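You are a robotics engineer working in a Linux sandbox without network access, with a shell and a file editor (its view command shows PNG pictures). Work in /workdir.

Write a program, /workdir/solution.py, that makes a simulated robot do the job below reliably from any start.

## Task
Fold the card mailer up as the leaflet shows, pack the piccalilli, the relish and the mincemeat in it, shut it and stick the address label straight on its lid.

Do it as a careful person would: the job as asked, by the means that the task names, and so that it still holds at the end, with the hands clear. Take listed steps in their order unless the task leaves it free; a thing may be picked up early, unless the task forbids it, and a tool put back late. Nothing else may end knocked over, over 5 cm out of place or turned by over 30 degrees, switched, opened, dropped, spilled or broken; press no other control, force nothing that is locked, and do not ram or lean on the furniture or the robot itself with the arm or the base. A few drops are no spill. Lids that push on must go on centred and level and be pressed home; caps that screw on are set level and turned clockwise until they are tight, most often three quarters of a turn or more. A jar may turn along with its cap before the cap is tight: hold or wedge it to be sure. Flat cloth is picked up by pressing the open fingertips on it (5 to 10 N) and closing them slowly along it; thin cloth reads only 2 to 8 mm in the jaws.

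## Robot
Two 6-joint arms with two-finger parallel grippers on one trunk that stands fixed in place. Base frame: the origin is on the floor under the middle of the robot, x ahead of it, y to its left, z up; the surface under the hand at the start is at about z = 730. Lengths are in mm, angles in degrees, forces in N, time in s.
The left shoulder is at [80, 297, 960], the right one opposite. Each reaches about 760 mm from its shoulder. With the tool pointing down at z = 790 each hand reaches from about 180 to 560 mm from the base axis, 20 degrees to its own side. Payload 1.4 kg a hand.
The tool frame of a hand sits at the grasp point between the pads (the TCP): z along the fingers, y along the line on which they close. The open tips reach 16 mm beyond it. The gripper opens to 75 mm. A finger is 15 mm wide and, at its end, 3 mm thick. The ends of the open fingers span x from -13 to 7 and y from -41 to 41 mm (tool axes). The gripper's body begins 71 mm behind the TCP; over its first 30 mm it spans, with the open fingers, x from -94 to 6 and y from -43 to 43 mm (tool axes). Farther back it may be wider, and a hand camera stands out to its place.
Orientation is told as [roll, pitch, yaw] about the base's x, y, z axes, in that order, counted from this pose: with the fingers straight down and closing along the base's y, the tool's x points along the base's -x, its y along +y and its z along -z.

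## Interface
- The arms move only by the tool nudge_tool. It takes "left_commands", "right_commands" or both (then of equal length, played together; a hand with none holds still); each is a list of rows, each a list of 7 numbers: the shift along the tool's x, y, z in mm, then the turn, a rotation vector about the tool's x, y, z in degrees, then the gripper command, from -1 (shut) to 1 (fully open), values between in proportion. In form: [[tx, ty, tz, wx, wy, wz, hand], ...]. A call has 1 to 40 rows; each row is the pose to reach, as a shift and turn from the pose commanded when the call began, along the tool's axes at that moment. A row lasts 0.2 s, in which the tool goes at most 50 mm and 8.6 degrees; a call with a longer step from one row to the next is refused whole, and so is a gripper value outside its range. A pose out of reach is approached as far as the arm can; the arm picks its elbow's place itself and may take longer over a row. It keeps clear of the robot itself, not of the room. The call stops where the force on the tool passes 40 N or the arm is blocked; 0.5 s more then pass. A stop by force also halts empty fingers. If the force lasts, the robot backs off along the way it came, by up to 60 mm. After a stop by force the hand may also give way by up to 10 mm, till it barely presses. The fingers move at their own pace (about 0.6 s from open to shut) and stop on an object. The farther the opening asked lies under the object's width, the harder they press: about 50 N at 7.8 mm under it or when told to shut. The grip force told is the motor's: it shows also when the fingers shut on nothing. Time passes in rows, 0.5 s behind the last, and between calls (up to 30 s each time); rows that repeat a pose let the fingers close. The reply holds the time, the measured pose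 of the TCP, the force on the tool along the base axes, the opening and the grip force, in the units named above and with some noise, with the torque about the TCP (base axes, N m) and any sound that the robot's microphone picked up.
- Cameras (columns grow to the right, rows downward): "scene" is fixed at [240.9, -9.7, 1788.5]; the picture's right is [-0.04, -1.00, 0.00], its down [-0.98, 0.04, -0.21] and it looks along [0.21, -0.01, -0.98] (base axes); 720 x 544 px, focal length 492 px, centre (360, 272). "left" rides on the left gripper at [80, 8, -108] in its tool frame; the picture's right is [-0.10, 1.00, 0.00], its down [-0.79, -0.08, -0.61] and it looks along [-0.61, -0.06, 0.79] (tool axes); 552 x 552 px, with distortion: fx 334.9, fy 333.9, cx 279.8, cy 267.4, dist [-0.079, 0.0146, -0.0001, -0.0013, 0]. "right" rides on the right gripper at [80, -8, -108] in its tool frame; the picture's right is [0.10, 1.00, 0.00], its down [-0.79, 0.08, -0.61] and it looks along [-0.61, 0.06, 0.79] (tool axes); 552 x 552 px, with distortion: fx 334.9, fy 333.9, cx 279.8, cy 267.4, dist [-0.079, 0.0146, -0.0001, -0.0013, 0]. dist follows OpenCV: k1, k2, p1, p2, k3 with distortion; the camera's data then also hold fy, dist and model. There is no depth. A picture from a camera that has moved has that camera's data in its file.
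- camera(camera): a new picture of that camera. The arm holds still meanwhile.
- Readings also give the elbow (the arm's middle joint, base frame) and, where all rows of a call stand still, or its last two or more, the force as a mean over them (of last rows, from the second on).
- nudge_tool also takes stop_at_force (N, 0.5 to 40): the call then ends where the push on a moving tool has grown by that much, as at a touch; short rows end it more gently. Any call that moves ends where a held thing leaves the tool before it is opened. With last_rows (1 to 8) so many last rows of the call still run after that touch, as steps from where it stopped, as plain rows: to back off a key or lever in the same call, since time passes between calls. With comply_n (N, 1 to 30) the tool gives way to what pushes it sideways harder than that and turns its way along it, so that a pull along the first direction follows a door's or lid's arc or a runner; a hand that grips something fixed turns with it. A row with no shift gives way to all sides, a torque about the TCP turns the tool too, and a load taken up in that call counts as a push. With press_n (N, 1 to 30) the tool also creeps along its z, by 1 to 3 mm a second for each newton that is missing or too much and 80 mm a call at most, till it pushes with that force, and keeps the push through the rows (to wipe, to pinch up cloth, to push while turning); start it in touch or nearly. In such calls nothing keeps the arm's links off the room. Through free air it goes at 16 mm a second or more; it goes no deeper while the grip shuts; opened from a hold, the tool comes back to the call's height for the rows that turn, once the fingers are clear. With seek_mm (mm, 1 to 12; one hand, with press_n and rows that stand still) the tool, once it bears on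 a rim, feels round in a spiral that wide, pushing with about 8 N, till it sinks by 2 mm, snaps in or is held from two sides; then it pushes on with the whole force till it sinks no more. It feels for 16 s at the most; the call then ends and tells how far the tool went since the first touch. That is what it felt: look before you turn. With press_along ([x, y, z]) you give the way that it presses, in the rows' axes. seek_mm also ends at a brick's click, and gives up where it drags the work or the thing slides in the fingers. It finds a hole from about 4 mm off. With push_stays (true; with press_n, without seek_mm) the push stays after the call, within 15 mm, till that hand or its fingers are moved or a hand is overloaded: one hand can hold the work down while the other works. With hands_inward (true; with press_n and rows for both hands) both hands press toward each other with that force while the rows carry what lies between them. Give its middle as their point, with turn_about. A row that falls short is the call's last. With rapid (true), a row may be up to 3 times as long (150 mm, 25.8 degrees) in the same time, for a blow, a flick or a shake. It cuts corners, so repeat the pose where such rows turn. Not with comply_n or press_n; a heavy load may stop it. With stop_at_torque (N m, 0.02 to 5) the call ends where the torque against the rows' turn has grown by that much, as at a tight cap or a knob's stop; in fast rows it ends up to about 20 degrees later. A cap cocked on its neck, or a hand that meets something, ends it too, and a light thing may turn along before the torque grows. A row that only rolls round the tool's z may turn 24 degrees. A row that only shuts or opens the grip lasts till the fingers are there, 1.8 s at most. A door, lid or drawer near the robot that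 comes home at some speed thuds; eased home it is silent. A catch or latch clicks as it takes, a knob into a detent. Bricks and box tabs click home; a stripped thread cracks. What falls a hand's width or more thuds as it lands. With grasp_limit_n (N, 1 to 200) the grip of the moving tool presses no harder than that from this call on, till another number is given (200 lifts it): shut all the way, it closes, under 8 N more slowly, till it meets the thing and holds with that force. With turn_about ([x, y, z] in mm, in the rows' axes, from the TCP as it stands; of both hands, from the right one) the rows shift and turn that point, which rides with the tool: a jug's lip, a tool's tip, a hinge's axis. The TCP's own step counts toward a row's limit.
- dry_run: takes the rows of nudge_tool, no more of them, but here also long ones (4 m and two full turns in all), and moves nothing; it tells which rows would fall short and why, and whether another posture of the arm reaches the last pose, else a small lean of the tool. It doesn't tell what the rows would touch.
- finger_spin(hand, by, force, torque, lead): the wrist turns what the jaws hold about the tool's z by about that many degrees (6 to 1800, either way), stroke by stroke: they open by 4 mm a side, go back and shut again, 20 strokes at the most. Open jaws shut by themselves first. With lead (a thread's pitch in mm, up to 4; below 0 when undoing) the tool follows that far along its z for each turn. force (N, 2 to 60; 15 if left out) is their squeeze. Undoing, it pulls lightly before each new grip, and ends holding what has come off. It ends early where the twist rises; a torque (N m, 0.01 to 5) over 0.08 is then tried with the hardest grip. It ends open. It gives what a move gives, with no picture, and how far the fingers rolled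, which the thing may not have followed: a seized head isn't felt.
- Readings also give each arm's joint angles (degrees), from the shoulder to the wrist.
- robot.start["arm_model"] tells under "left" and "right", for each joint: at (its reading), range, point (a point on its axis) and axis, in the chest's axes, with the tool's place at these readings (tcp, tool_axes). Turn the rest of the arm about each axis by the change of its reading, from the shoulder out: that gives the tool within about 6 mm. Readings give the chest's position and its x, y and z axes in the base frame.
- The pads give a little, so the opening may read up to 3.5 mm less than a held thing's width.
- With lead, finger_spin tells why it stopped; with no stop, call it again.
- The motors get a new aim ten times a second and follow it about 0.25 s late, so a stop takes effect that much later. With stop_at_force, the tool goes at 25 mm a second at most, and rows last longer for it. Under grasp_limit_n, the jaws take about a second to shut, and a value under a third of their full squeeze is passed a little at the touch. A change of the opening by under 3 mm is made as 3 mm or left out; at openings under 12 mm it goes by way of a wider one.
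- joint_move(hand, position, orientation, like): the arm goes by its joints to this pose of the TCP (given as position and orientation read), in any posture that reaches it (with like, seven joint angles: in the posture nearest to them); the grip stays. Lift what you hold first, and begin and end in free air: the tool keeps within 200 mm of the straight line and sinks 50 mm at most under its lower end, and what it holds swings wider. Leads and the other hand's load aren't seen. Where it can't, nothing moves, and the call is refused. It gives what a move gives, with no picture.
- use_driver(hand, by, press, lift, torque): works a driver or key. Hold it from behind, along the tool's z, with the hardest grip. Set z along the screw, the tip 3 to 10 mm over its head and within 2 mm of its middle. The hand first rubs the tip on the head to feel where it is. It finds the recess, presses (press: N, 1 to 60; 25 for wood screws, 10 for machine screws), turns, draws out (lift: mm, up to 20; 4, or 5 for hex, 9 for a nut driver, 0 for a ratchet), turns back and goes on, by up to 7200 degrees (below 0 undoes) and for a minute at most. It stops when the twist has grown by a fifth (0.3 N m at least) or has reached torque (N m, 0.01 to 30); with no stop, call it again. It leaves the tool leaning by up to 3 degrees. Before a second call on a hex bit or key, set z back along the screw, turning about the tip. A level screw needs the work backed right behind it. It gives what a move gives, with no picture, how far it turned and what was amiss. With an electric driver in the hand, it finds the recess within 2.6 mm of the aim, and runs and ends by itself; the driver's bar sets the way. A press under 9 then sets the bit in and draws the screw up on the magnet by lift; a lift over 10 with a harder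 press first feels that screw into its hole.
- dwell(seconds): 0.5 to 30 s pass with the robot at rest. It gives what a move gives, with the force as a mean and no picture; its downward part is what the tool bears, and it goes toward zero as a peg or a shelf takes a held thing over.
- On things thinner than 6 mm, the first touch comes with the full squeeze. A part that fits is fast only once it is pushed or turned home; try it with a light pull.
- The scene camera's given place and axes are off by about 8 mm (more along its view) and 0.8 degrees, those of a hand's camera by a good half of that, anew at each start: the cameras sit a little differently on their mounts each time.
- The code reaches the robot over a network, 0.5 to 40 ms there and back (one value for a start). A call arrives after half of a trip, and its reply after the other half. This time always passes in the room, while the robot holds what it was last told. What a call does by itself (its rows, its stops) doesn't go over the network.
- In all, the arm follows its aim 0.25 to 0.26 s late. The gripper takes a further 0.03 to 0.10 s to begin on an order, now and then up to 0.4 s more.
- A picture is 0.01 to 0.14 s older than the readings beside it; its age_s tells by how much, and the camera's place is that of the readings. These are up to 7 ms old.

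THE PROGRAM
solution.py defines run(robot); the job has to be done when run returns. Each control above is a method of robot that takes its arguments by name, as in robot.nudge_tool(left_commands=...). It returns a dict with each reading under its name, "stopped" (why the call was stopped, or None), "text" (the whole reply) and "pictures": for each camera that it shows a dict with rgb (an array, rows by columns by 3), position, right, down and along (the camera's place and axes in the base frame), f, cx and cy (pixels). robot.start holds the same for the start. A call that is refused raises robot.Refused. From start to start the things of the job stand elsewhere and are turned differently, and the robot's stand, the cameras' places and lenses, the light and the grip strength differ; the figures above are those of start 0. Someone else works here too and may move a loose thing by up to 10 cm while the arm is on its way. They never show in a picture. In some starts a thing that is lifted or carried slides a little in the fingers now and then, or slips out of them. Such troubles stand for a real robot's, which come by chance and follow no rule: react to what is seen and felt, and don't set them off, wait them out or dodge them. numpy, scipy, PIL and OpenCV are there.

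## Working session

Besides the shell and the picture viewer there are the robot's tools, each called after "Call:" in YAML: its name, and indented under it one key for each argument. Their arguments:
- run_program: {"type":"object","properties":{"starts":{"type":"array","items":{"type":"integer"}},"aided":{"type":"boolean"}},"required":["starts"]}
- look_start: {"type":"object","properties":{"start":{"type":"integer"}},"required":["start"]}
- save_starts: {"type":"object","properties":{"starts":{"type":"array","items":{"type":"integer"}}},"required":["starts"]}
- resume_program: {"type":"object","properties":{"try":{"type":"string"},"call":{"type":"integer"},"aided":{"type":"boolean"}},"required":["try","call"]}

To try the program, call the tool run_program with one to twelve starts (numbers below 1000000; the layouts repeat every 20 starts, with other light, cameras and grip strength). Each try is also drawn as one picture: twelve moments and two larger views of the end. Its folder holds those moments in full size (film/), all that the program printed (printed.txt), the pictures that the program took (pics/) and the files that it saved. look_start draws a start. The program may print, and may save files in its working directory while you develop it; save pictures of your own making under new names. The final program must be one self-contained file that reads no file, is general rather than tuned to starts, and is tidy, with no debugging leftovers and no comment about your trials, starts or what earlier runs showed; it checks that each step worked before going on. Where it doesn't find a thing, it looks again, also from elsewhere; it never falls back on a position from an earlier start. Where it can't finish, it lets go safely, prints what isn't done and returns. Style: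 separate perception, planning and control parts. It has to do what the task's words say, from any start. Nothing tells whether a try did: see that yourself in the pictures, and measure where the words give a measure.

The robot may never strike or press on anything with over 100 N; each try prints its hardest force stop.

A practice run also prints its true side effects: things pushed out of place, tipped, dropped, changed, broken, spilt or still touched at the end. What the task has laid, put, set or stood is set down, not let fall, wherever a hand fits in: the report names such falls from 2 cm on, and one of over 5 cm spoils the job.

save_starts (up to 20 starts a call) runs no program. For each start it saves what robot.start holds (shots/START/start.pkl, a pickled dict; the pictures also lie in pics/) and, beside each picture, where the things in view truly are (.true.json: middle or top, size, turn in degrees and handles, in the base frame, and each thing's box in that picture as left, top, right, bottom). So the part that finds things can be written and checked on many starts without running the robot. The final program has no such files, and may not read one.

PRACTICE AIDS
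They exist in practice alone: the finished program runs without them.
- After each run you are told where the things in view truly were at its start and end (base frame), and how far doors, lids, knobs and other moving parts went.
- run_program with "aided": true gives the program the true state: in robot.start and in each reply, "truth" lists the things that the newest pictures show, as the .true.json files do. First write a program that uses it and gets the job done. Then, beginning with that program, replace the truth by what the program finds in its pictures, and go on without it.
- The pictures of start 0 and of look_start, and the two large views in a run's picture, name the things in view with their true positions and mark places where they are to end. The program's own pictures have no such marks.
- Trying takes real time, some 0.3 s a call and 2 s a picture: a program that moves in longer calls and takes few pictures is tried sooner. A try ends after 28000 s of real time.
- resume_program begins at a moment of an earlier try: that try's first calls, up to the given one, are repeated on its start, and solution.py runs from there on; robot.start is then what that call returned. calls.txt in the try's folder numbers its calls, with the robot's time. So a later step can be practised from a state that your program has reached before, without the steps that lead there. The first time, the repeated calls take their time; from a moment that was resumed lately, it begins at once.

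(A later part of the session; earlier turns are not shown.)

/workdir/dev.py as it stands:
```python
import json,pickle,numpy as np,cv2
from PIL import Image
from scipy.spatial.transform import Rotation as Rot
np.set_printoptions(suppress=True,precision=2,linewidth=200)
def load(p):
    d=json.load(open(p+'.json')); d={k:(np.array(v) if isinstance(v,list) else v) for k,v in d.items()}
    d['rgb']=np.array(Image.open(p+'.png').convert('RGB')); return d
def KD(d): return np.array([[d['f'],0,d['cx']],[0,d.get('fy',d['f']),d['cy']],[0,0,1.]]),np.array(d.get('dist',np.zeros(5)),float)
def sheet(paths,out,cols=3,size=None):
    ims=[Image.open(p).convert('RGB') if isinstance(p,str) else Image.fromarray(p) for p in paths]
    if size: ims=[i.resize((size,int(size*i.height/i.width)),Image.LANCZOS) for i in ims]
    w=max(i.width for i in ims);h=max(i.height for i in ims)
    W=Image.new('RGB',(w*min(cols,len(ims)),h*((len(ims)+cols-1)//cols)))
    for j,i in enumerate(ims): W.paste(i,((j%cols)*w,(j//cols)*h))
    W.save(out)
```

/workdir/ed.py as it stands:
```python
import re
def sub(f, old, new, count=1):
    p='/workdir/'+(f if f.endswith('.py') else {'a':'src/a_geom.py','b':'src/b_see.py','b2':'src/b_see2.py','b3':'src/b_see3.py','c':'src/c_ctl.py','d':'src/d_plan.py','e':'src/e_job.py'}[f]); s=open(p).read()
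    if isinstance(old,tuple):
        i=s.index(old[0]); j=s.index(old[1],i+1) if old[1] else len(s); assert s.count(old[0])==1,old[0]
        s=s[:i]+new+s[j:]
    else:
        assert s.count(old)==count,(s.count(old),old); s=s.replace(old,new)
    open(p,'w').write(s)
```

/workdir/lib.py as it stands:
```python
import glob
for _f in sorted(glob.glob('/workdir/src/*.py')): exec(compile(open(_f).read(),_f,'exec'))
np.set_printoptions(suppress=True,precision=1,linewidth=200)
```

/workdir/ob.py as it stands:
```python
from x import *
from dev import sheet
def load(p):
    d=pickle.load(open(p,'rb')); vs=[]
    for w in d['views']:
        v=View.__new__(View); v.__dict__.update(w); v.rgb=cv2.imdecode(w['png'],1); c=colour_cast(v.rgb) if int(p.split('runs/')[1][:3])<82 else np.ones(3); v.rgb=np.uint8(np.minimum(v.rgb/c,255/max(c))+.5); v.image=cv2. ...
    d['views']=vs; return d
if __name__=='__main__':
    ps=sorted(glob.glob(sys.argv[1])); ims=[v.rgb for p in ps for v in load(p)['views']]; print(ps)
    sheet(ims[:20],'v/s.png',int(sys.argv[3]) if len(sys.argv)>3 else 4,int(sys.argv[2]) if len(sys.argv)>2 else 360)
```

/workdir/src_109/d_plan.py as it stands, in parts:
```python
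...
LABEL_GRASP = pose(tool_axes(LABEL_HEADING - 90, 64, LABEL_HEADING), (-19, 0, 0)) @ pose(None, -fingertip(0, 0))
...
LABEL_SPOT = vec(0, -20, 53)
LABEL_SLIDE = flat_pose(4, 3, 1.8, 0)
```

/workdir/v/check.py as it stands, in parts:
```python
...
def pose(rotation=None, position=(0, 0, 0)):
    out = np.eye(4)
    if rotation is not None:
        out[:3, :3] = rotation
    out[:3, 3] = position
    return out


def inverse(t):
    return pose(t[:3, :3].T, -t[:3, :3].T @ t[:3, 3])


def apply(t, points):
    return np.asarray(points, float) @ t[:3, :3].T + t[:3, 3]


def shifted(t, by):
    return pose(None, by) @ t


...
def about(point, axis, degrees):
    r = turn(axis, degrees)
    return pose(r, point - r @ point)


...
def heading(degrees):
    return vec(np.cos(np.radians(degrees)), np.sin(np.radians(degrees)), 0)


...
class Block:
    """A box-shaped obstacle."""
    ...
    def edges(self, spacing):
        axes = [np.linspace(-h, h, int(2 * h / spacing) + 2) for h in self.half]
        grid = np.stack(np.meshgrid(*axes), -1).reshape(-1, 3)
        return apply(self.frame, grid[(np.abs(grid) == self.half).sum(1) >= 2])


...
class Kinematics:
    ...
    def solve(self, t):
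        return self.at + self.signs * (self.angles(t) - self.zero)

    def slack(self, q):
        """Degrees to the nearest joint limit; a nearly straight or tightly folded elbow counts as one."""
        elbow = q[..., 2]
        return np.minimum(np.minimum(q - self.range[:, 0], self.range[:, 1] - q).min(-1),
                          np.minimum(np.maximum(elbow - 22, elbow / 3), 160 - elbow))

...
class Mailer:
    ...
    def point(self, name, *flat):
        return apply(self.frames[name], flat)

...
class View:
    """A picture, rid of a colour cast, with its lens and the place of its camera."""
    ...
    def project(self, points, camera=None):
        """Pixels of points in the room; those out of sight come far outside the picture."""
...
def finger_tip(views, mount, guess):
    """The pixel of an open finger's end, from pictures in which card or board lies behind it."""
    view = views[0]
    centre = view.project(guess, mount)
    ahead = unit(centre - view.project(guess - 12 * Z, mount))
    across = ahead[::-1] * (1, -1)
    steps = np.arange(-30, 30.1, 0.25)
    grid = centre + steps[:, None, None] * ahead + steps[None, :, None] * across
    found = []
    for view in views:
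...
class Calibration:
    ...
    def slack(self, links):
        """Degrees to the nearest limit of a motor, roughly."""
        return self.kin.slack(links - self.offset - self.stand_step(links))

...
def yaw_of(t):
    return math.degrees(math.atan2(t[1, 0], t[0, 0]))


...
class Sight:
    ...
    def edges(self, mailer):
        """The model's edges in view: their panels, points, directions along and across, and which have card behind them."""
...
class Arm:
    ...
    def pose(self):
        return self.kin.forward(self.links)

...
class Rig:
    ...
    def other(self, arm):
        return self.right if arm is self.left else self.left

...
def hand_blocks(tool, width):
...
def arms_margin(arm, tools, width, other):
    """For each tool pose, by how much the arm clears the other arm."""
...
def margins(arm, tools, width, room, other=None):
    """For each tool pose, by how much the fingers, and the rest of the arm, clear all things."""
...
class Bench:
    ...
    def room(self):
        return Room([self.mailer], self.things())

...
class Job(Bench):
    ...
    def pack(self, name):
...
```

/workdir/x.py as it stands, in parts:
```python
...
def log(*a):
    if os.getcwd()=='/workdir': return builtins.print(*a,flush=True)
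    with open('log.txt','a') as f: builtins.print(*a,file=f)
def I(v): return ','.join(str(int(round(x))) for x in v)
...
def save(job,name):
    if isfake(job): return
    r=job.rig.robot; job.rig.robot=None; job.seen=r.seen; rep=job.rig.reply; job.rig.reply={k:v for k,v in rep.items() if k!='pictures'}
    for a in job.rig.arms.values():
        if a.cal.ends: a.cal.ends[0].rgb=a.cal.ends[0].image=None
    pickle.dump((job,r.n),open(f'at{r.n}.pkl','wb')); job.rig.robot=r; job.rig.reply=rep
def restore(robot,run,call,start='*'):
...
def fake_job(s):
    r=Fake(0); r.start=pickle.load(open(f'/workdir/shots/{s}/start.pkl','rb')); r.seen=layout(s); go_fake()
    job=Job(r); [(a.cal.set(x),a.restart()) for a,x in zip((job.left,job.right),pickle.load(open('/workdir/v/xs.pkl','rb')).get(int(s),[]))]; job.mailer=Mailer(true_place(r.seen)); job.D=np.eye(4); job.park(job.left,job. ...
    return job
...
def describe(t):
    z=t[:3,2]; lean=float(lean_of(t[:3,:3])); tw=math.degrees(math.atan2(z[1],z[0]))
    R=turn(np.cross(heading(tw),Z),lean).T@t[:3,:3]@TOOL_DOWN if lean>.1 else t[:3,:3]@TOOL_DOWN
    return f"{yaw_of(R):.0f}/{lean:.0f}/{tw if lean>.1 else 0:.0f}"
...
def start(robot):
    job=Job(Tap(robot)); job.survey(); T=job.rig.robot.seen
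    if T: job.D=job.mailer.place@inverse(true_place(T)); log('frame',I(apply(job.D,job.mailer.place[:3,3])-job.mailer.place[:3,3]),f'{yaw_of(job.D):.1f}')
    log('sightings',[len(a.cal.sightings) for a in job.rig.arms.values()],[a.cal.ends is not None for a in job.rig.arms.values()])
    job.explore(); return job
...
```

```bash
cd /workdir; sed -n 330,606p src/d_plan.py
```

```text
    axes = tool_axes(toward, 71 - slope, toward)
    return pose(axes, aim - axes @ (distance * unit((-0.33, 0, 0.94)) + vec(80, 0, -108)))


def watch_pose(arm, mailer):
    x, z = (60, 10) if mailer.angles["back wall"] < 25 else (0, 25) if mailer.angles["lid"] > 80 else (30, 55)
    y = 0 if is_locked(mailer, arm.hand) else 35 * arm.side
    return viewpoint(mailer.point("base", x, y, z), 360, -68 * arm.side, 46)


def view_from_above(arm, aim, distance, room, headings):
    """A handy pose from which to look at a point, from farther off if need be."""
    ways = [(farther, toward, slope) for farther in (0, 70, 150) for toward in headings for slope in (35, 45, 55, 65)]
    tools = np.array([viewpoint(aim, distance + farther, toward, slope) for farther, toward, slope in ways])
    cost = strain(arm, tools, 75.0, room, care=20) + np.array(ways) @ (0.1, 0, -0.2) + 5 * tools[:, 0, 0]
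    return tools[cost.argmin()] if np.isfinite(cost.min()) else arm.wanted


def work_place(board, mailer):
    """Where the blank should lie for the next fold: as near to what suits the arms as the board allows."""
    x, half = board.frame[0, 3], board.half[0]
    front = 130 if mailer.angles["front wall"] < 60 else 58
    back = 222 if mailer.angles["back wall"] < 25 else 164
    x = np.clip(355, x - half + front, x + half - back)
    return flat_pose(x, -5 - 1.6 * max(x - 390, 0), 0, CARD_Z)


def packing_place(board, y=0.0):
    return flat_pose(max(370, board.frame[0, 3] - board.half[0] + 58), y, 0, CARD_Z)


def clear_of_jars(place, jars, side):
    """This place of the mailer, moved away from the jars that would hinder a hand at one side of it."""
    spots = [apply(inverse(place), jar[:3, 3]) for jar in jars]
    nearest = min([side * y for x, y, _ in spots if abs(x + 20) < 130 and side * y > 0], default=999)
    return shifted(place, -side * np.clip(320 - nearest, 0, 120) * Y)


NEAREST_X = 327.0
SHUTTING_PLACE = flat_pose(385, 45, 0, CARD_Z)


def astray(place, wanted, slack=1.0):
    x, y, *_, yaw = untwist(inverse(wanted) @ place) / slack
    return not (-8 < x < 14 and abs(y) < 20 and abs(yaw) < 5)


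def in_the_way(points, places):
    """Whether jars at these points hinder the folding of a blank that lies at one of these places."""
    x, y, _ = np.moveaxis([apply(inverse(place), points) for place in places], -1, 0)
    return np.any((x < 280) & (np.abs(y) < np.where(x < 120, 243, 185)), 0)


def beyond_edge(board, points):
    return (np.abs(apply(inverse(board.frame), points)) - board.half)[..., :2].max(-1)


def over_edge(board, points):
    """Whether jars at these points may stand askew over the board's edge."""
    return np.abs(beyond_edge(board, points) - 4) < 26


def free_spot(arm, jar, board, places, things):
    """A place near a jar, on the board or just beside one of its ends, that is handy for the arm and out of the way."""
    (a, b, top) = board.half
    spots = apply(board.frame, lift(np.mgrid[45 - a:a - 35:10, -b - 55:b + 60:10].reshape(2, -1).T, top))
    spots[beyond_edge(board, spots) > 0, 2] = TABLE_Z
    spots = spots[np.abs(beyond_edge(board, spots) - 4) > 38]
    spots = spots[~in_the_way(spots, [shifted(place, side * 15 * Y) for place in places for side in (-1, 1)])]
    gaps = np.linalg.norm(spots[:, None, :2] - things[::3, :2], axis=2).min(1)
    x, y, _ = apply(inverse(places[-1]), spots).T
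    reach = np.linalg.norm(spots[:, :2] - arm.kin.base[:2], axis=1)
    cost = (np.linalg.norm(spots - jar[:3, 3], axis=1) + np.maximum(75 - gaps, 0) ** 2 + 150 * ((x < 135) & (np.abs(y) < 320))
            + 5 * np.maximum(np.abs(reach - 370) - 90, 0) + 250 * (spots[:, 2] < BOARD_Z - 4))
    return pose(None, spots[cost.argmin()])


def survey_poses(arm, blank):
    """Varied poses from which the hand's camera sees the blank."""
    rng = np.random.default_rng(0)
    poses = []
    for _ in range(4000):
        aim = apply(blank, np.r_[rng.uniform(-10, 70), rng.uniform(-50, 50), 0])
        way = bearing(arm, aim)
        axes = tool_axes(way + rng.uniform(-105, 105), rng.uniform(0, 50), way + rng.uniform(-110, 110))
        sight = axes @ unit((-0.38, 0, 0.92))
        tool = pose(axes, aim - sight * rng.uniform(190, 300) - axes @ vec(80, 0, -108))
        if (sight[2] < -0.65 and arm.cal.slack(arm.kin.solve(tool)) > 5 and platform_gap(tool) > 25
                and apply(tool, hand_points(75))[:, 2].min() > BOARD_Z + 65):
            poses.append(tool)
    angles = np.array([arm.kin.solve(t) for t in poses]) / (15, 20, 25, 30, 25, 50)
    chosen = [int(np.linalg.norm(angles - np.median(angles, 0), axis=1).argmin())]
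    while len(chosen) < min(14, len(poses)):
        chosen.append(int(np.linalg.norm(angles[:, None] - angles[chosen], axis=2).min(1).argmax()))
    order = [chosen.pop(0)]
    while chosen:
        order.append(chosen.pop(int(np.linalg.norm(angles[chosen] - angles[order[-1]], axis=1).argmin())))
    return [poses[i] for i in order]


ANY_WAY = postures(range(-180, 180, 20), (0, 12, 22, 32, 45, 58), range(0, 360, 20))
HOLDING = postures(range(-180, 180, 30), (0, 10, 20, 30, 40), range(0, 360, 30))


CREASE_MOMENT = {"front wall": 260.0, "back wall": 260.0, "lid": 230.0, "tuck flap": 210.0, "ear": 25.0, "wing": 125.0,
                 "outer wall": 150.0, "wall top": 140.0}


def face_touch(mailer, name, flat, force=0.0, gap=0.0, **finger):
    """A touch on a panel's outer face, or so far short of it."""
    point, into = mailer.on_face(name, *flat)
    return Touch(point - gap * into, into, mailer, force * into, **finger)


def gripping(normal, along, leans, tilts=(0,)):
    """Ways of holding the hand that close along a face's normal: leant within the face, and tilted out of it."""
    return np.array([turn(np.cross(normal, along), tilt) @ np.c_[np.cross(y, z), y, z]
                     for z in (turn(normal, lean) @ along for lean in leans) for y in (normal, -normal) for tilt in tilts])


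def pad_toward(finger, direction, within):
    """A liking for postures in which this finger's pad faces a direction."""
    def cost(turns):
        off = np.degrees(np.arccos(np.clip(-finger * turns[:, :, 1] @ direction, -1, 1)))
        return np.where(off <= within, 0.002 * off ** 2, np.inf)
    return cost


def edge_pinch(arm, place, y, roll, x, z):
    """The pose in which the hand spans the flat front wall, with its far fingertip at this point of the floor."""
    axes = turn(Y, roll) @ tool_axes(-90 * arm.side)
    return place @ pose(axes, vec(x, y, z) - axes @ arm.tip)


def edge_pinches(arms, place, force):
    """The hands and the places along the front wall for pinching it; first those that leave room to press."""
    def cost(way):
        arm, y = way
        arm.tip = fingertip(65, arm.side)
        flat, lifted = (arm.kin.solve(edge_pinch(arm, place, y, roll, -37, 0)) for roll in (-4, 26))
        gap, slack = platform_gap(arm.aim(flat, -force * Z)), arm.cal.slack(lifted)
        return 4 * max(15 - gap, 0) + 0.1 * max(20 - slack, 0) ** 2 + 0.2 * abs(y)
    return sorted(((arm, y) for arm in arms for y in (-65, -35, 35, 65)), key=cost)


def front_wall_stroke(mailer, y, finger, top):
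    """An open finger's pad takes the raised edge of the front wall and carries it over."""
    rest, ahead = mailer.angles["front wall"], mailer.direction("base", X)
    hand = dict(width=70.0, finger=finger, liking=pad_toward(finger, ahead, 30))
    touches = []
    for angle in [rest, rest, *np.linspace(rest, 75, 6)[1:], *np.linspace(75, top, 6)[1:]]:
        bent = mailer.bent({"front wall": angle})
        moment = CREASE_MOMENT["front wall"] * min((angle - rest) / 18, 1)
        if angle > 85:
            touches.append(face_touch(bent, "front wall", (-88, y), moment / 52.5, **hand))
            continue
        edge, normal = bent.on_face("front wall", -104, y)
        push = normal * moment / 52.5
        lacking = max(np.interp(angle, (rest, 30, 60), (3.5, 8, 3)) - push @ ahead, 0)
        push = push + bent.direction("front wall", X) * lacking / np.cos(np.radians(angle))
        depth = min(edge[2] - BOARD_Z - 1.5, np.interp(angle, (40, 75), (9, 15)))
        touches.append(Touch(edge, ahead, bent, push, depth=depth, **hand))
    return [touches[0]._replace(point=touches[0].point - 13 * ahead, push=-2.5 * Z)] + touches[1:]


def tipped(mailer, angle):
    """The mailer tipped up about the foot of its front wall."""
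    return mailer.moved(mailer.place @ about(vec(-51.5, 0, -THICK), -Y, angle))


def edge_touch(mailer, point, normal, finger, depth, force):
    """A touch with an open finger's pad, which reaches in from the right."""
    facing, across = pad_toward(finger, normal, 50), mailer.direction("base", Y)
    return Touch(point, normal, mailer, force * normal, 60.0, finger, depth,
                 lambda turns: np.where(turns[:, :, 2] @ across > 0.58, facing(turns), np.inf))


def lid_touch(mailer, finger, depth, force=2.0, short=(0, 0)):
    """A touch under the right edge of the lid, where the tuck flap begins."""
    point, normal = mailer.on_face("tuck flap", 214, -74.7 - short[0])
    return edge_touch(mailer, point - short[1] * normal, normal, finger, depth, force)


def opening_stroke(mailer, finger):
    """A finger goes under the tuck flap of the half-shut lid and swings it back."""
    shapes = [mailer.bent({"lid": angle}) for angle in np.linspace(mailer.angles["lid"] + 6, -65, 8)]
    return [edge_touch(shape, shape.point("tuck flap", 228, -74.7, 0), shape.direction("tuck flap", -Z), finger, 20, min(i, 2))
            for i, shape in enumerate(shapes)]


def is_tucked(mailer):
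    """Whether the tuck flap's edge is inside the tray."""
    x, _, z = apply(inverse(mailer.place), mailer.point("tuck flap", 249, 0, 0))
    return -54 < x < 0 and z < 53


def back_wall_stroke(mailer, finger, angles):
    return [lid_touch(mailer.bent({"back wall": angle, "lid": min(angle / 2.5, 9)}), finger, min(10 + angle / 3, 28))
            for angle in angles]


def lid_push(mailer, spot, top):
    """The shut fingers push the raised lid from behind, near its crease, and so fold the back wall."""
    rest, touches = mailer.angles["back wall"], []
    for angle in [rest, *np.linspace(rest, top, int((top - rest) / 14) + 2)[1:]]:
        bent = mailer.bent({"back wall": angle})
        liking = tip_first(0, bent.direction("lid", Z), most=0.3)
        force = 3 * (angle - rest) / (spot[0] - 51.5)
        touches.append(face_touch(bent, "lid", spot, force, 0 if touches else 12, liking=liking))
    return touches


def lid_back(mailer, angle):
    """The shut fingers lean the upright lid back, out of the hands' way."""
    rest, touches = mailer.angles["lid"], []
    for now in np.linspace(rest + 8, angle, 6):
        bent = mailer.bent({"lid": now})
        into = bent.direction("lid", -Z)
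        touches.append(Touch(bent.point("lid", 182, -45, 0), into, mailer.bent({"lid": min(now, rest)}),
                             (now < rest) * 1.8 * into, liking=tip_first(0, into)))
    return touches


def bearing_low(touch, name, foot, most):
    """The touch with a liking for postures that bear far from the panel's crease and near the crease at its parent's
    foot, so that the parent does not give way instead."""
    panel, depths = PANELS[name], np.arange(16, -36, -3)
    _, low_x, _, thick = (np.interp(-depths, -FINGER_SECTIONS[:, 0], column) for column in FINGER_SECTIONS.T)
    edges = np.vstack([np.c_[x + 0 * depths, touch.finger * (touch.width / 2 + y * thick), depths]
                       for x in (low_x, 7) for y in (0, 1)])

    def cost(turns):
        tools = inverse(touch.mailer.frames[name]) @ touching(turns, touch)
        points = edges @ tools[:, :3, :3].transpose(0, 2, 1) + tools[:, None, :3, 3]
        depth = np.where(panel.covers(points.reshape(-1, 3)).reshape(len(turns), -1), points[..., 2] + THICK, -99)
        levers = (np.abs(points[..., 0]) - foot) / np.maximum((points - panel.hinge) @ panel.outward - 4, 1)
        ratio = np.average(levers, 1, np.exp(depth - depth.max(1, keepdims=True)))
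        return np.where((ratio < most) & (depth.max(1) < 9), 12 * (ratio / most) ** 4 + 0.1 * depth.max(1) ** 2, np.inf)
    return touch._replace(liking=cost)


def ear_stroke(mailer, side, end, top):
    """An open finger goes behind an ear and swings it in."""
    name, s, e = f"{side} {end} ear", SIDES[side], 1 if end == "back" else -1
    rest, touches = mailer.angles[name], []
    for angle in np.linspace(rest, top, int((top - rest) / 26) + 2):
        bent = mailer.bent({name: angle, end + " wall": np.interp(angle, (50, 150), (78, 62))})
        spot = (e * np.interp(angle, (0, 90), (69, 66)), s * 117)
        touch = face_touch(bent, name, spot, CREASE_MOMENT["ear"] / 30 * (angle - rest) / 110, width=44.0, finger=-s * e)
        touches.append(bearing_low(touch, name, 51.5, 1.15))
    first = touches[0]
    overhang = (first.mailer.point(name, e * 98, s * 112, 0) - mailer.point(name, e * 98, s * 112, 0)) @ first.into
    back = unit(first.into * (1, 1, 0)) * (9 + max(overhang, 0))
    return [first._replace(point=first.point - back, mailer=mailer)] + touches


def rolled(mailer, side, outer, roll):
    return mailer.bent(side_angles(side, outer, roll))


def roll_of(mailer, side):
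    return mailer.angles[side + " wall top"] + mailer.angles[side + " inner wall"]


def heeled(mailer, side, angle):
    """The mailer with one side raised, resting on the end of the other side's flap or on that side's wall."""
    s = SIDES[side]
    far = 92 if mailer.angles[other_side(side) + " outer wall"] > 45 else 202
    return mailer.moved(mailer.place @ about(vec(0, -s * far, -THICK), s * X, angle))


def side_touches(mailer, side, x, steps):
    """Touches of the outer finger at a side flap. A step gives the fingertip's place (out, up), the hand's lean and
    opening, its force (inward, downward), and the angles that the flap then has."""
    s = SIDES[side]
    inward = mailer.direction("base", -s * Y)
```

```bash
cd /workdir; sed -n '/STEP pack the relish #408/,/STEP put/p' runs/109_start334/log.txt | cut -c1-200; sed -n '408,434p' runs/109_start334/calls.txt | tr '\n' ';'; ls runs/109_start334/film; ls runs/109_start334/*.pkl | grep 04[0-4]; cat > t.py <<'E'
from x import *
job=restore(None,109,408,334)
real=lib.plan_route
def pr(arm,goal,width,room,other,load=0.):
    p=real(arm,goal,width,room,other,load)
    print(arm.hand,'route',load,len(p))
    if load or arm.hand=='right':
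        P=np.array(p); f,r=margins(arm,P,width,room); o=arms_margin(arm,P,width,other)
        for t,a,b,c in zip(P,f,r,o): print(I(apply(inverse(job.mailer.place),t[:3,3])),describe(t),'q',I(arm.kin.solve(t)),'slack',round(float(arm.cal.slack(arm.kin.solve(t)))),round(a),round(b),round(c),round(np.linalg.norm(t[:3,3]-room.cloud,axis=1).min()))
        print('other',I(other.tools[0][:3,3]),describe(other.tools[0]))
    return p
lib.plan_route=pr
job.pack('relish')
E
OMP_NUM_THREADS=1 python t.py
```

```text
STEP pack the relish #408 t=910 real=1162 cpu=65
 JAR #410 reli 487,265,739  fit 0 err -3,0,0 
   plan l 3 |0/5/0 -90/5/-90
 JAR #414 reli 487,264,739  fit 0 err -2,0,0 
  gripped t=931 l 116,268,23 m 1,1,-1 F 0,0,-1 w41 
  set t=949 l -5,-47,82 m -2,-1,56 F 4,-2,-23 w41 M313,-136,740 y-104 bw=90 fw=90 lbe=90 lfe=90 llw=-2 lid=-26
   call 430 nudge_tool stopped in row 1 (left hand): the force on the tool passed its limit at 55 N (the readings are from after the stop); the commanded pose is now the measured one
 JAR #433 reli 372,-30,743  fit 12 err -1,5,2 tilt 90
 JAR #433 picc 338,-133,738  fit 4 err 2,2,-4 
 SEE #438 M316,-137,740 y-104 t0 bw=89 lbe=89 lin=87 llw=-4 low=90 lwt=92 lid=-23 rwt=90 | err -1,-2,0 
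STEP put the tray in place #438 t=964 real=1231 cpu=68
408 909.5 s camera;409 913.0 s nudge_tool;410 913.0 s camera;411 920.1 s nudge_tool;412 923.4 s nudge_tool;413 924.5 s nudge_tool;414 924.5 s camera;415 926.1 s nudge_tool;416 927.5 s nudge_tool;417 928.6 s nudge_tool;418 930.7 s nudge_tool;419 932.3 s nudge_tool;420 935.8 s nudge_tool;421 938.9 s nudge_tool;422 940.0 s nudge_tool;423 941.2 s nudge_tool;424 942.3 s nudge_tool;425 943.5 s nudge_tool;426 944.6 s nudge_tool;427 945.7 s nudge_tool;428 946.9 s nudge_tool;429 948.8 s nudge_tool;430 949.6 s nudge_tool;431 950.4 s joint_move;432 951.5 s nudge_tool;433 951.5 s camera;434 956.5 s nudge_tool;00_0s.png
01_45s.png
02_96s.png
03_148s.png
04_220s.png
05_326s.png
06_515s.png
07_714s.png
08_936s.png
09_1094s.png
10_1285s.png
11_1488s.png
runs/109_start334/jar0408.pkl
runs/109_start334/jar0410.pkl
runs/109_start334/jar0414.pkl
runs/109_start334/jar0433.pkl
runs/109_start334/mailer0438.pkl
left route 0.0 12
   plan l 3 |0/5/0 -90/5/-90
right route 0.0 30
-13,-137,247 64/24/65 q 25,4,98,58,75,-36 slack 31 118 172 275 154
-7,-151,245 60/24/62 q 23,4,99,58,75,-35 slack 31 123 172 284 156
-3,-165,244 57/23/59 q 20,4,99,58,76,-34 slack 30 130 175 295 155
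2,-179,242 53/23/56 q 18,4,99,58,76,-33 slack 30 135 178 307 157
5,-193,241 49/22/53 q 16,4,99,58,77,-31 slack 30 142 181 319 160
8,-208,239 45/22/50 q 13,5,99,58,77,-30 slack 30 148 184 333 165
10,-222,238 41/21/47 q 11,5,100,58,78,-29 slack 30 149 186 347 171
12,-237,236 38/21/43 q 8,5,100,58,78,-28 slack 30 152 189 362 178
13,-251,235 34/20/40 q 6,5,100,59,79,-26 slack 30 156 194 377 187
13,-266,233 30/19/37 q 3,5,100,59,79,-25 slack 30 161 200 393 196
13,-280,232 26/19/34 q 1,5,100,59,80,-24 slack 30 164 200 409 202
12,-294,231 22/18/30 q -1,5,101,59,80,-23 slack 30 159 198 424 194
10,-309,229 19/18/27 q -4,5,101,59,81,-21 slack 30 156 197 441 189
8,-323,228 15/17/23 q -6,5,101,59,82,-20 slack 30 153 195 457 184
5,-336,227 11/17/20 q -9,5,101,59,82,-19 slack 30 153 194 474 181
2,-350,225 7/16/16 q -11,5,101,59,83,-18 slack 30 154 192 491 179
-2,-363,224 4/16/13 q -14,5,102,59,83,-16 slack 30 156 190 505 178
-7,-376,223 -0/15/9 q -16,5,102,59,84,-15 slack 29 159 187 508 179
-12,-389,221 -4/15/5 q -18,5,102,59,84,-14 slack 29 162 185 512 181
-17,-402,220 -8/14/1 q -21,5,102,59,85,-13 slack 29 162 182 515 184
-24,-414,219 -11/14/-3 q -23,5,102,59,85,-11 slack 29 162 180 518 187
-30,-426,218 -15/13/-7 q -26,6,103,59,86,-10 slack 29 164 177 521 190
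-37,-438,216 -19/13/-11 q -28,6,103,59,86,-9 slack 29 166 175 524 194
-45,-449,215 -23/12/-15 q -30,6,103,59,87,-8 slack 29 168 169 528 199
-53,-460,214 -26/12/-20 q -33,6,103,59,87,-6 slack 29 171 164 531 204
-61,-470,213 -30/11/-25 q -35,6,103,60,88,-5 slack 29 174 159 534 209
-70,-480,212 -34/11/-29 q -38,6,104,60,88,-4 slack 29 178 155 537 215
-79,-490,210 -38/11/-34 q -40,6,104,60,89,-2 slack 29 183 152 540 222
-89,-499,209 -41/10/-40 q -43,6,104,60,89,-1 slack 29 188 149 542 229
-99,-508,208 -45/10/-45 q -45,6,104,60,90,0 slack 29 194 147 545 237
other 420,263,929 0/16/0
left route 0.0 12
left route 33 12
103,253,48 -8/4/-14 q 7,48,81,47,89,-1 slack 34 34 77 84 102
90,240,53 -16/3/-34 q 9,46,83,48,89,-7 slack 33 40 62 84 114
77,228,59 -25/3/-58 q 11,43,86,48,88,-13 slack 33 42 43 84 111
64,217,64 -33/4/-82 q 14,41,88,49,87,-19 slack 33 22 24 84 99
51,206,68 -41/4/-100 q 16,39,91,49,86,-25 slack 33 17 11 84 90
38,196,73 -49/5/-113 q 18,37,93,50,85,-31 slack 32 29 12 84 83
25,187,77 -57/6/-123 q 20,35,96,50,84,-37 slack 32 35 14 84 81
11,178,80 -65/7/-131 q 23,33,98,51,83,-43 slack 31 30 14 84 82
-3,170,83 -73/9/-137 q 25,31,101,51,82,-49 slack 31 26 15 84 86
-2,160,72 -79/7/-128 q 27,31,104,47,83,-52 slack 36 15 15 84 72
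-2,150,61 -85/6/-112 q 30,31,106,42,85,-55 slack 41 19 22 84 60
-3,140,51 -90/5/-90 q 32,31,109,37,86,-58 slack 45 26 28 84 49
other 270,-510,950 -45/10/-45
left route 0.0 20
right route 0.0 29
-88,-499,209 -41/10/-39 q -42,6,104,60,89,-1 slack 29 188 149 405 229
-79,-489,210 -37/11/-34 q -40,6,104,60,89,-3 slack 29 182 152 401 221
-69,-479,212 -33/11/-29 q -37,6,104,60,88,-4 slack 29 178 155 398 215
-60,-469,213 -30/12/-24 q -35,6,103,60,88,-5 slack 29 174 160 395 209
-52,-458,214 -26/12/-19 q -32,6,103,59,87,-6 slack 29 170 165 392 203
-43,-447,215 -22/12/-14 q -30,6,103,59,87,-8 slack 29 167 170 389 198
-36,-435,217 -18/13/-10 q -27,6,103,59,86,-9 slack 29 165 176 385 193
-29,-423,218 -14/13/-6 q -25,5,103,59,86,-10 slack 29 164 178 382 189
-22,-410,219 -10/14/-1 q -22,5,102,59,85,-12 slack 29 162 180 379 186
-16,-398,221 -6/14/3 q -20,5,102,59,85,-13 slack 29 162 183 373 183
-10,-385,222 -2/15/7 q -17,5,102,59,84,-14 slack 29 161 185 362 181
-5,-371,223 1/15/11 q -15,5,102,59,83,-16 slack 29 158 188 351 179
-1,-358,225 5/16/14 q -12,5,102,59,83,-17 slack 30 156 191 339 179
3,-344,226 9/16/18 q -10,5,101,59,82,-18 slack 30 154 193 324 180
6,-329,227 13/17/22 q -7,5,101,59,82,-20 slack 30 153 194 308 182
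8,-315,229 17/18/25 q -5,5,101,59,81,-21 slack 30 155 196 290 186
10,-301,230 21/18/29 q -2,5,101,59,81,-22 slack 30 158 197 273 192
12,-286,231 25/19/32 q 0,5,101,59,80,-23 slack 30 162 199 257 199
12,-271,233 29/19/36 q 3,5,100,59,80,-25 slack 30 164 200 242 200
12,-256,234 33/20/39 q 5,5,100,59,79,-26 slack 30 158 196 228 190
11,-242,236 37/20/43 q 8,5,100,59,78,-27 slack 30 153 191 215 181
10,-227,237 40/21/46 q 10,4,100,58,78,-29 slack 30 150 187 201 173
8,-212,239 44/22/49 q 13,4,100,58,77,-30 slack 30 149 185 187 167
5,-197,240 48/22/52 q 15,4,99,58,77,-31 slack 30 144 182 174 161
1,-182,242 52/23/56 q 18,4,99,58,76,-33 slack 30 136 179 157 158
-3,-167,244 56/23/59 q 20,4,99,58,76,-34 slack 30 131 176 141 156
-8,-153,245 60/24/62 q 22,4,99,58,75,-35 slack 31 125 173 125 156
-13,-138,247 64/24/65 q 25,4,99,58,75,-36 slack 31 119 172 111 155
-20,-124,248 68/25/68 q 27,4,99,58,74,-38 slack 31 116 173 98 156
other 351,121,990 -68/25/-68
```

```bash
cd /workdir; python - <<'E'
from PIL import Image
a=Image.open('runs/109_start334/film/08_936s.png'); b=Image.open('runs/109_start334/film/09_1094s.png'); print(a.size)
w,h=a.size; m=Image.new('RGB',(2*w,h)); m.paste(a,(0,0)); m.paste(b,(w,0)); m.save('v/m.png')
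E
for f in runs/09[2-9]_*/log.txt runs/10[0-9]_*/log.txt runs/08[0-9]_*/log.txt; do awk -v f=$f '/^STEP/{s=$0; sub(/ #.*/,"",s)} /^ SEE/{ if (match($0,/M-?[0-9]+,-?[0-9]+/)) {split(substr($0,RSTART+1,RLENGTH-1),p,","); d=sqrt((p[1]-x)^2+(p[2]-y)^2); if (x && d>22 && s!~/draw|push|put the|wing|(left|right) wall/) print substr(f,6,12),s,int(d); x=p[1]; y=p[2]}}' $f; done
```

```text
(640, 400)
109_start330 STEP pack the mincemeat 89
109_start334 STEP pack the relish 146
080_start24/ STEP fold the front wall 28
080_start37/ STEP fold the right ears 54
```

View /workdir/v/m.png

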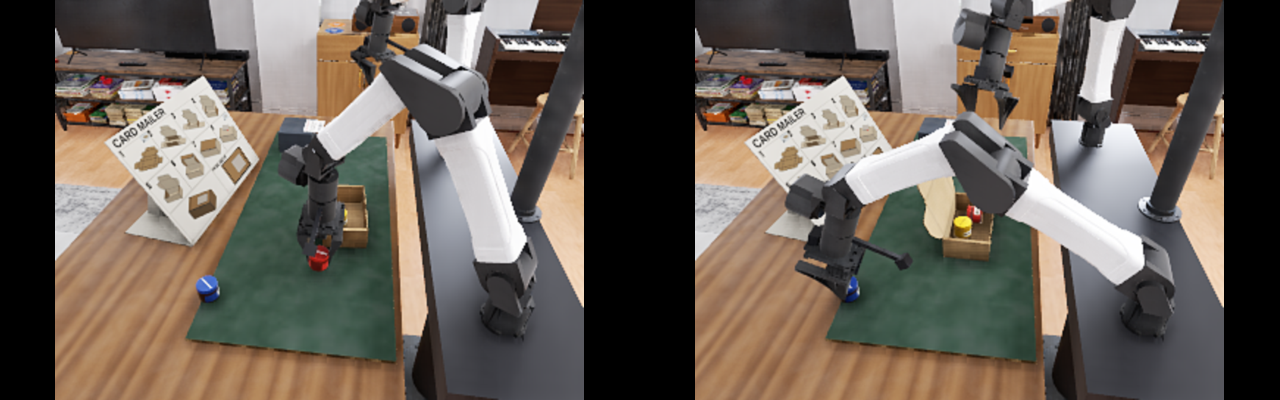

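```bash
cd /workdir; cat > t.py <<'E'
from ob import *
ims=[]
for s in (0,3,7):
  st=pickle.load(open(f'shots/{s}/start.pkl','rb')); v=View(st['pictures']['scene'])
  for h in ('left','right'):
    a=Arm(h,st); T=a.read; c=v.project(apply(T,[vec(40,0,-110)]))[0].astype(int); k=5; x0,y0=c[0]-50,c[1]-60
    im=cv2.resize(np.ascontiguousarray(st['pictures']['scene']['rgb'][y0:y0+110,x0:x0+100]),None,fx=k,fy=k,interpolation=cv2.INTER_CUBIC)
    im=np.uint8(255*(im/255.)**.6)
    for b in hand_blocks(T,75)[:3:2]:
        for p in (v.project(b.edges(6))-(x0,y0)+.5)*k: cv2.circle(im,tuple(np.int32(p)),1,(255,0,0),-1)
    ims.append(im)
from PIL import Image
Image.fromarray(np.vstack([np.hstack(ims[:3]),np.hstack(ims[3:])])).save('v/m.png')
E
OMP_NUM_THREADS=1 python t.py
```

```text
(no output)
```

View /workdir/v/m.png

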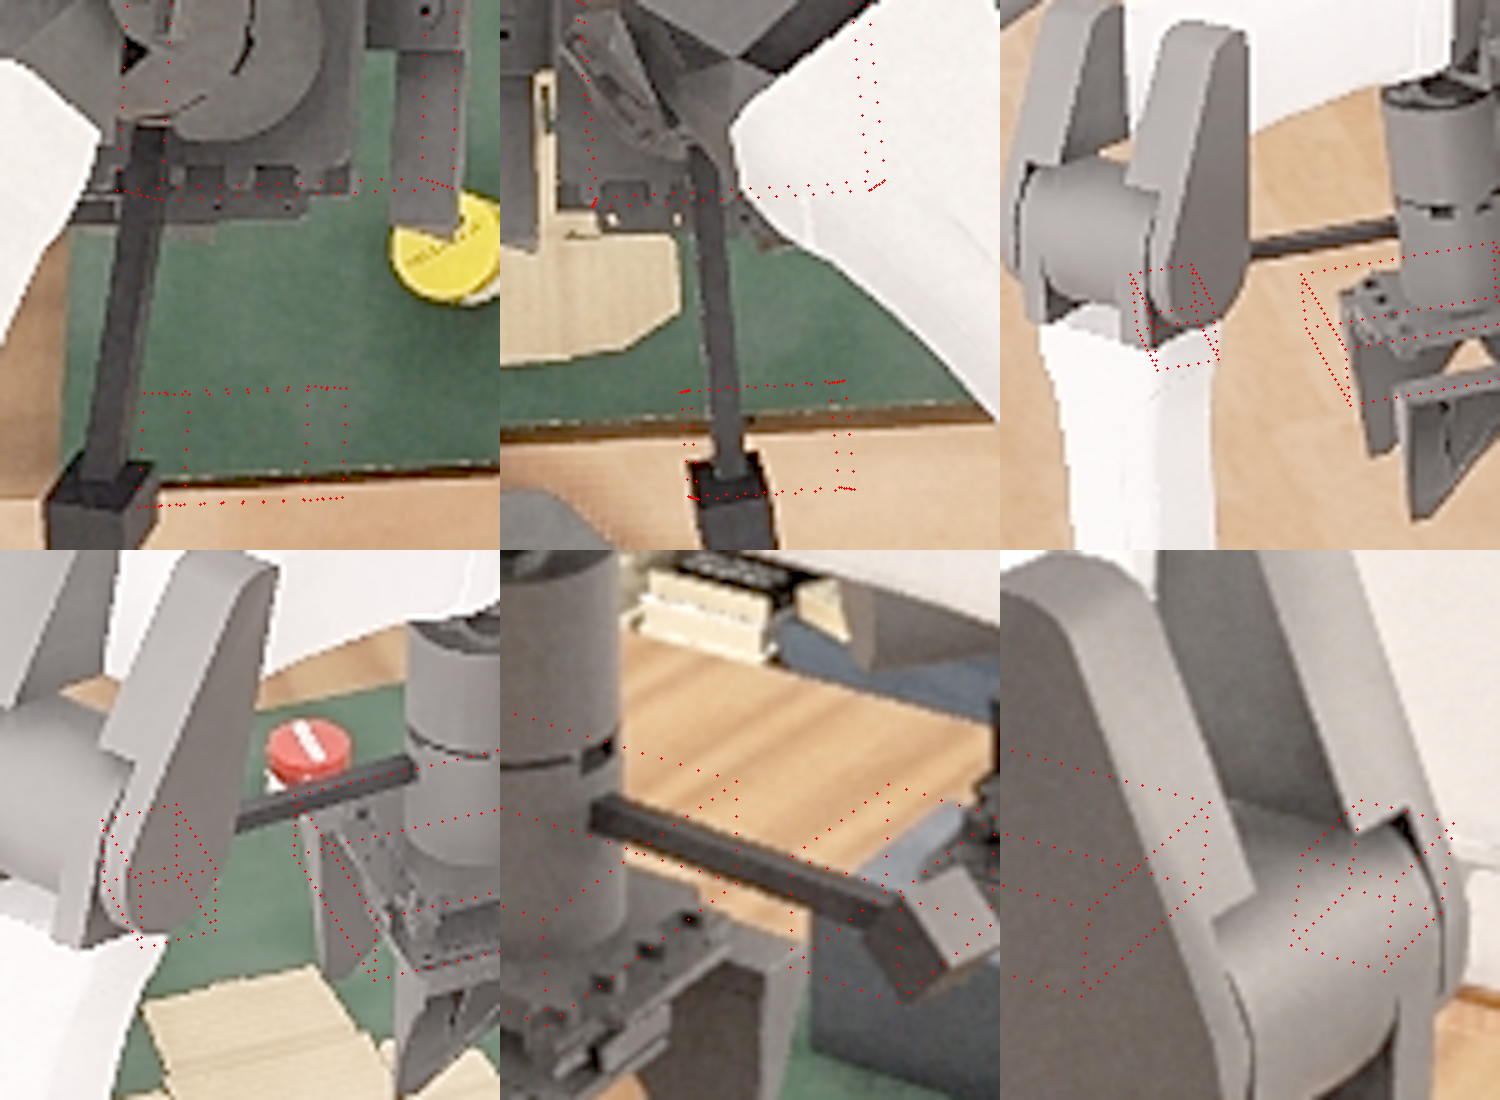

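```bash
cd /workdir; cat all.sh; (OMP_NUM_THREADS=1 sh all.sh 2 4 10 16 2>&1 | cut -c1-260) ; cat > t2.py <<'E'
from ed import sub
sub('d',('BODY = np.array','    for side in (-1, 1):\n        for (z0'),'''BODY = np.array([[(-94, -43, -101), (6, 43, -71)], [(-74, -30, -196), (-14, 30, -101)],
                 [(70, -21, -134), (105, 21, -101)], [(0, -9, -124), (72, 9, -110)]], np.float32)


def hand_blocks(tool, width):
    blocks = [Block(tool, *box.T) for box in BODY]
''')
sub('d','''float)


BODY = ''','''float)
BODY = ''')
E
python t2.py; (OMP_NUM_THREADS=1 sh all.sh 2 4 10 16 2>&1 | cut -c1-260); cat > t.py <<'E'
from x import *
for s in (316,321,322,324,328,340):
    c=int(re.findall(r'STEP stick.* #(\d+)',open(f'runs/109_start{s}/log.txt').read())[0]); job=restore(None,109,c,s); a=job.right; m=job.mailer
    laid = m.place @ pose(None, LABEL_SPOT) @ inverse(LABEL_SLIDE) @ LABEL_GRASP
    o=[]
    for k in (-8,-4,0,4,8):
        l=about(m.point("base", *LABEL_SPOT), Z, k) @ laid
        o.append(I([a.cal.slack(a.kin.solve(shifted(l,d))) for d in (50*Z,5*Z,11*Z-40*heading(30),11*Z-40*heading(60))]))
    print(s,I([*m.place[:2,3],yaw_of(m.place)]),o,'q',I(a.kin.solve(laid)),I(a.kin.solve(shifted(laid,11*Z-40*heading(30)))),'grasp',I([a.cal.slack(a.kin.solve(job.label@LABEL_GRASP))]))
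print(a.kin.__dict__.keys()); print(a.kin.low,a.kin.high) if hasattr(a.kin,'low') else print(a.kin.range)
E
OMP_NUM_THREADS=1 python t.py
```

```text
export OMP_NUM_THREADS=1 OPENBLAS_NUM_THREADS=1; cd /workdir
echo ${@:-0 1 2 3 4 5 6 7 8 9 10 11 12 13 14 15 16 17 18 19} | xargs -n 1 -P 2 python lay.py 2>&1 | sed 's/\[PLATFORM gap right 2\] //g' | cut -c1-420
L 2 mra:0 rfe:rl:34 ffw:16 db:0 fbw:50 lbw:2 fre:32 fle:34 rbw:18 frw:31 llb:13 flw:22 pp:3 pr:3 pm:4 1 pm:2 flw:8 frw:9 ftf:8 sl:25 slo:[NOTE label [-3.  3.  0.  0.  0.  0.]] sim 1022 calls 443 cpu 34
L 4 mpa:0 mra:0 pb:0 rfe:rl:28 ffw:20 db:0 fbw:51 lbw:2 fre:37 fle:35 rbw:21 frw:33 llb:13 flw:24 pp:3 pr:3 pm:2 flw:9 frw:9 ftf:7 sl:24 slo:[NOTE label [-3.  3.  0.  0.  0.  0.]] sim 1029 calls 447 cpu 35
L 10 mpa:0 mra:24 rfe:rl:37 ffw:18 db:0 fbw:51 lbw:2 fre:37 fle:33 rbw:20 frw:33 llb:13 flw:21 pp:3 pr:27 pm:21 flw:9 frw:9 ftf:10 sl:24 slo:[NOTE label [-3.  3.  0.  0.  0.  0.]] sim 1004 calls 441 cpu 35
L 16 mra:1 pb:0 rfe:rl:40 ffw:18 db:0 fbw:50 lbw:2 fre:40 fle:32 rbw:13 frw:39 llb:13 flw:19 pp:8 pr:3 pm:2 flw:9 frw:8 ftf:5 sl:24 slo:[NOTE label [-3.  3.  0.  0.  0.  0.]] sim 1013 calls 435 cpu 36
L 2 mra:0 rfe:rl:34 ffw:16 db:0 fbw:49 lbw:2 fre:33 fle:35 rbw:18 frw:34 llb:13 flw:22 pp:3 pr:3 pm:4 1 pm:2 flw:8 frw:11 ftf:7 sl:28 slo:[PLATFORM gap right 0] [NOTE label [-3.  3.  0.  0.  0.  0.]] sim 1018 calls 443 cpu 37
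L 4 mpa:0 mra:0 pb:0 rfe:rl:28 ffw:17 db:0 fbw:50 lbw:2 fre:37 fle:34 rbw:20 frw:36 llb:13 flw:24 pp:3 pr:3 pm:2 flw:10 frw:11 ftf:7 sl:28 slo:[NOTE label [-3.  3.  0.  0.  0.  0.]] sim 1026 calls 448 cpu 38
L 10 mpa:0 mra:24 rfe:rl:37 ffw:18 db:0 fbw:51 lbw:2 fre:37 fle:34 rbw:19 frw:35 llb:13 flw:21 pp:3 pr:27 pm:21 flw:9 frw:11 ftf:9 sl:28 slo:[NOTE label [-3.  3.  0.  0.  0.  0.]] sim 1002 calls 441 cpu 39
L 16 mra:0 pb:0 rfe:rl:40 ffw:17 db:0 fbw:50 lbw:2 fre:38 fle:33 rbw:13 frw:42 llb:13 flw:19 pp:8 pr:3 pm:2 flw:14 frw:8 ftf:5 sl:27 slo:[NOTE label [-3.  3.  0.  0.  0.  0.]] sim 1009 calls 435 cpu 40
316 380,41,-1 ['4,5,-4,-4', '4,5,-4,-4', '4,5,-4,-4', '4,6,-3,-3', '6,7,-3,-2'] q 41,41,150,-75,89,89 43,37,160,-81,90,90 grasp 24
321 381,38,-2 ['8,10,1,1', '8,10,1,1', '9,10,1,1', '10,11,2,2', '11,12,3,4'] q 41,41,151,-76,89,90 42,37,160,-82,91,90 grasp 24
322 382,41,-1 ['10,11,2,2', '10,11,2,2', '10,11,2,2', '11,12,3,3', '12,13,4,5'] q 41,41,150,-75,89,89 43,37,160,-81,91,90 grasp 29
324 382,42,-2 ['8,9,0,0', '8,9,0,0', '8,9,0,1', '9,10,1,1', '10,11,2,3'] q 41,41,150,-75,89,90 43,37,160,-81,91,91 grasp 24
328 383,42,-1 ['11,12,3,3', '11,13,3,4', '12,13,4,4', '13,14,5,6', '14,15,6,7'] q 40,41,150,-75,88,89 42,37,159,-80,90,90 grasp 25
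340 382,41,-2 ['9,11,2,1', '9,11,1,2', '10,11,2,2', '10,12,2,3', '11,13,3,4'] q 41,41,150,-75,89,90 43,37,160,-81,91,90 grasp 32
dict_keys(['at', 'range', 'points', 'axes', 'screws', 'tool', 'base', 'centre', 'shoulder', 'links', 'zero', 'signs'])
[[-148.  173.]
 [ -88.  118.]
 [   2.  175.]
 [ -88.   88.]
 [   2.  178.]
 [-118.  118.]]
```

```bash
cd /workdir; cat > t.py <<'E'
from ob import *
from PIL import Image
a=load('runs/102_start306/held_label0538.pkl')['views'][0].rgb[150:400,360:552]
b=load('runs/102_start305/held_label0644.pkl')['views'][0].rgb[80:330,360:552]
Image.fromarray(cv2.resize(np.hstack([a,b]),None,fx=3,fy=3,interpolation=cv2.INTER_CUBIC)).save('v/m.png')
E
OMP_NUM_THREADS=1 python t.py
```

```text
(no output)
```

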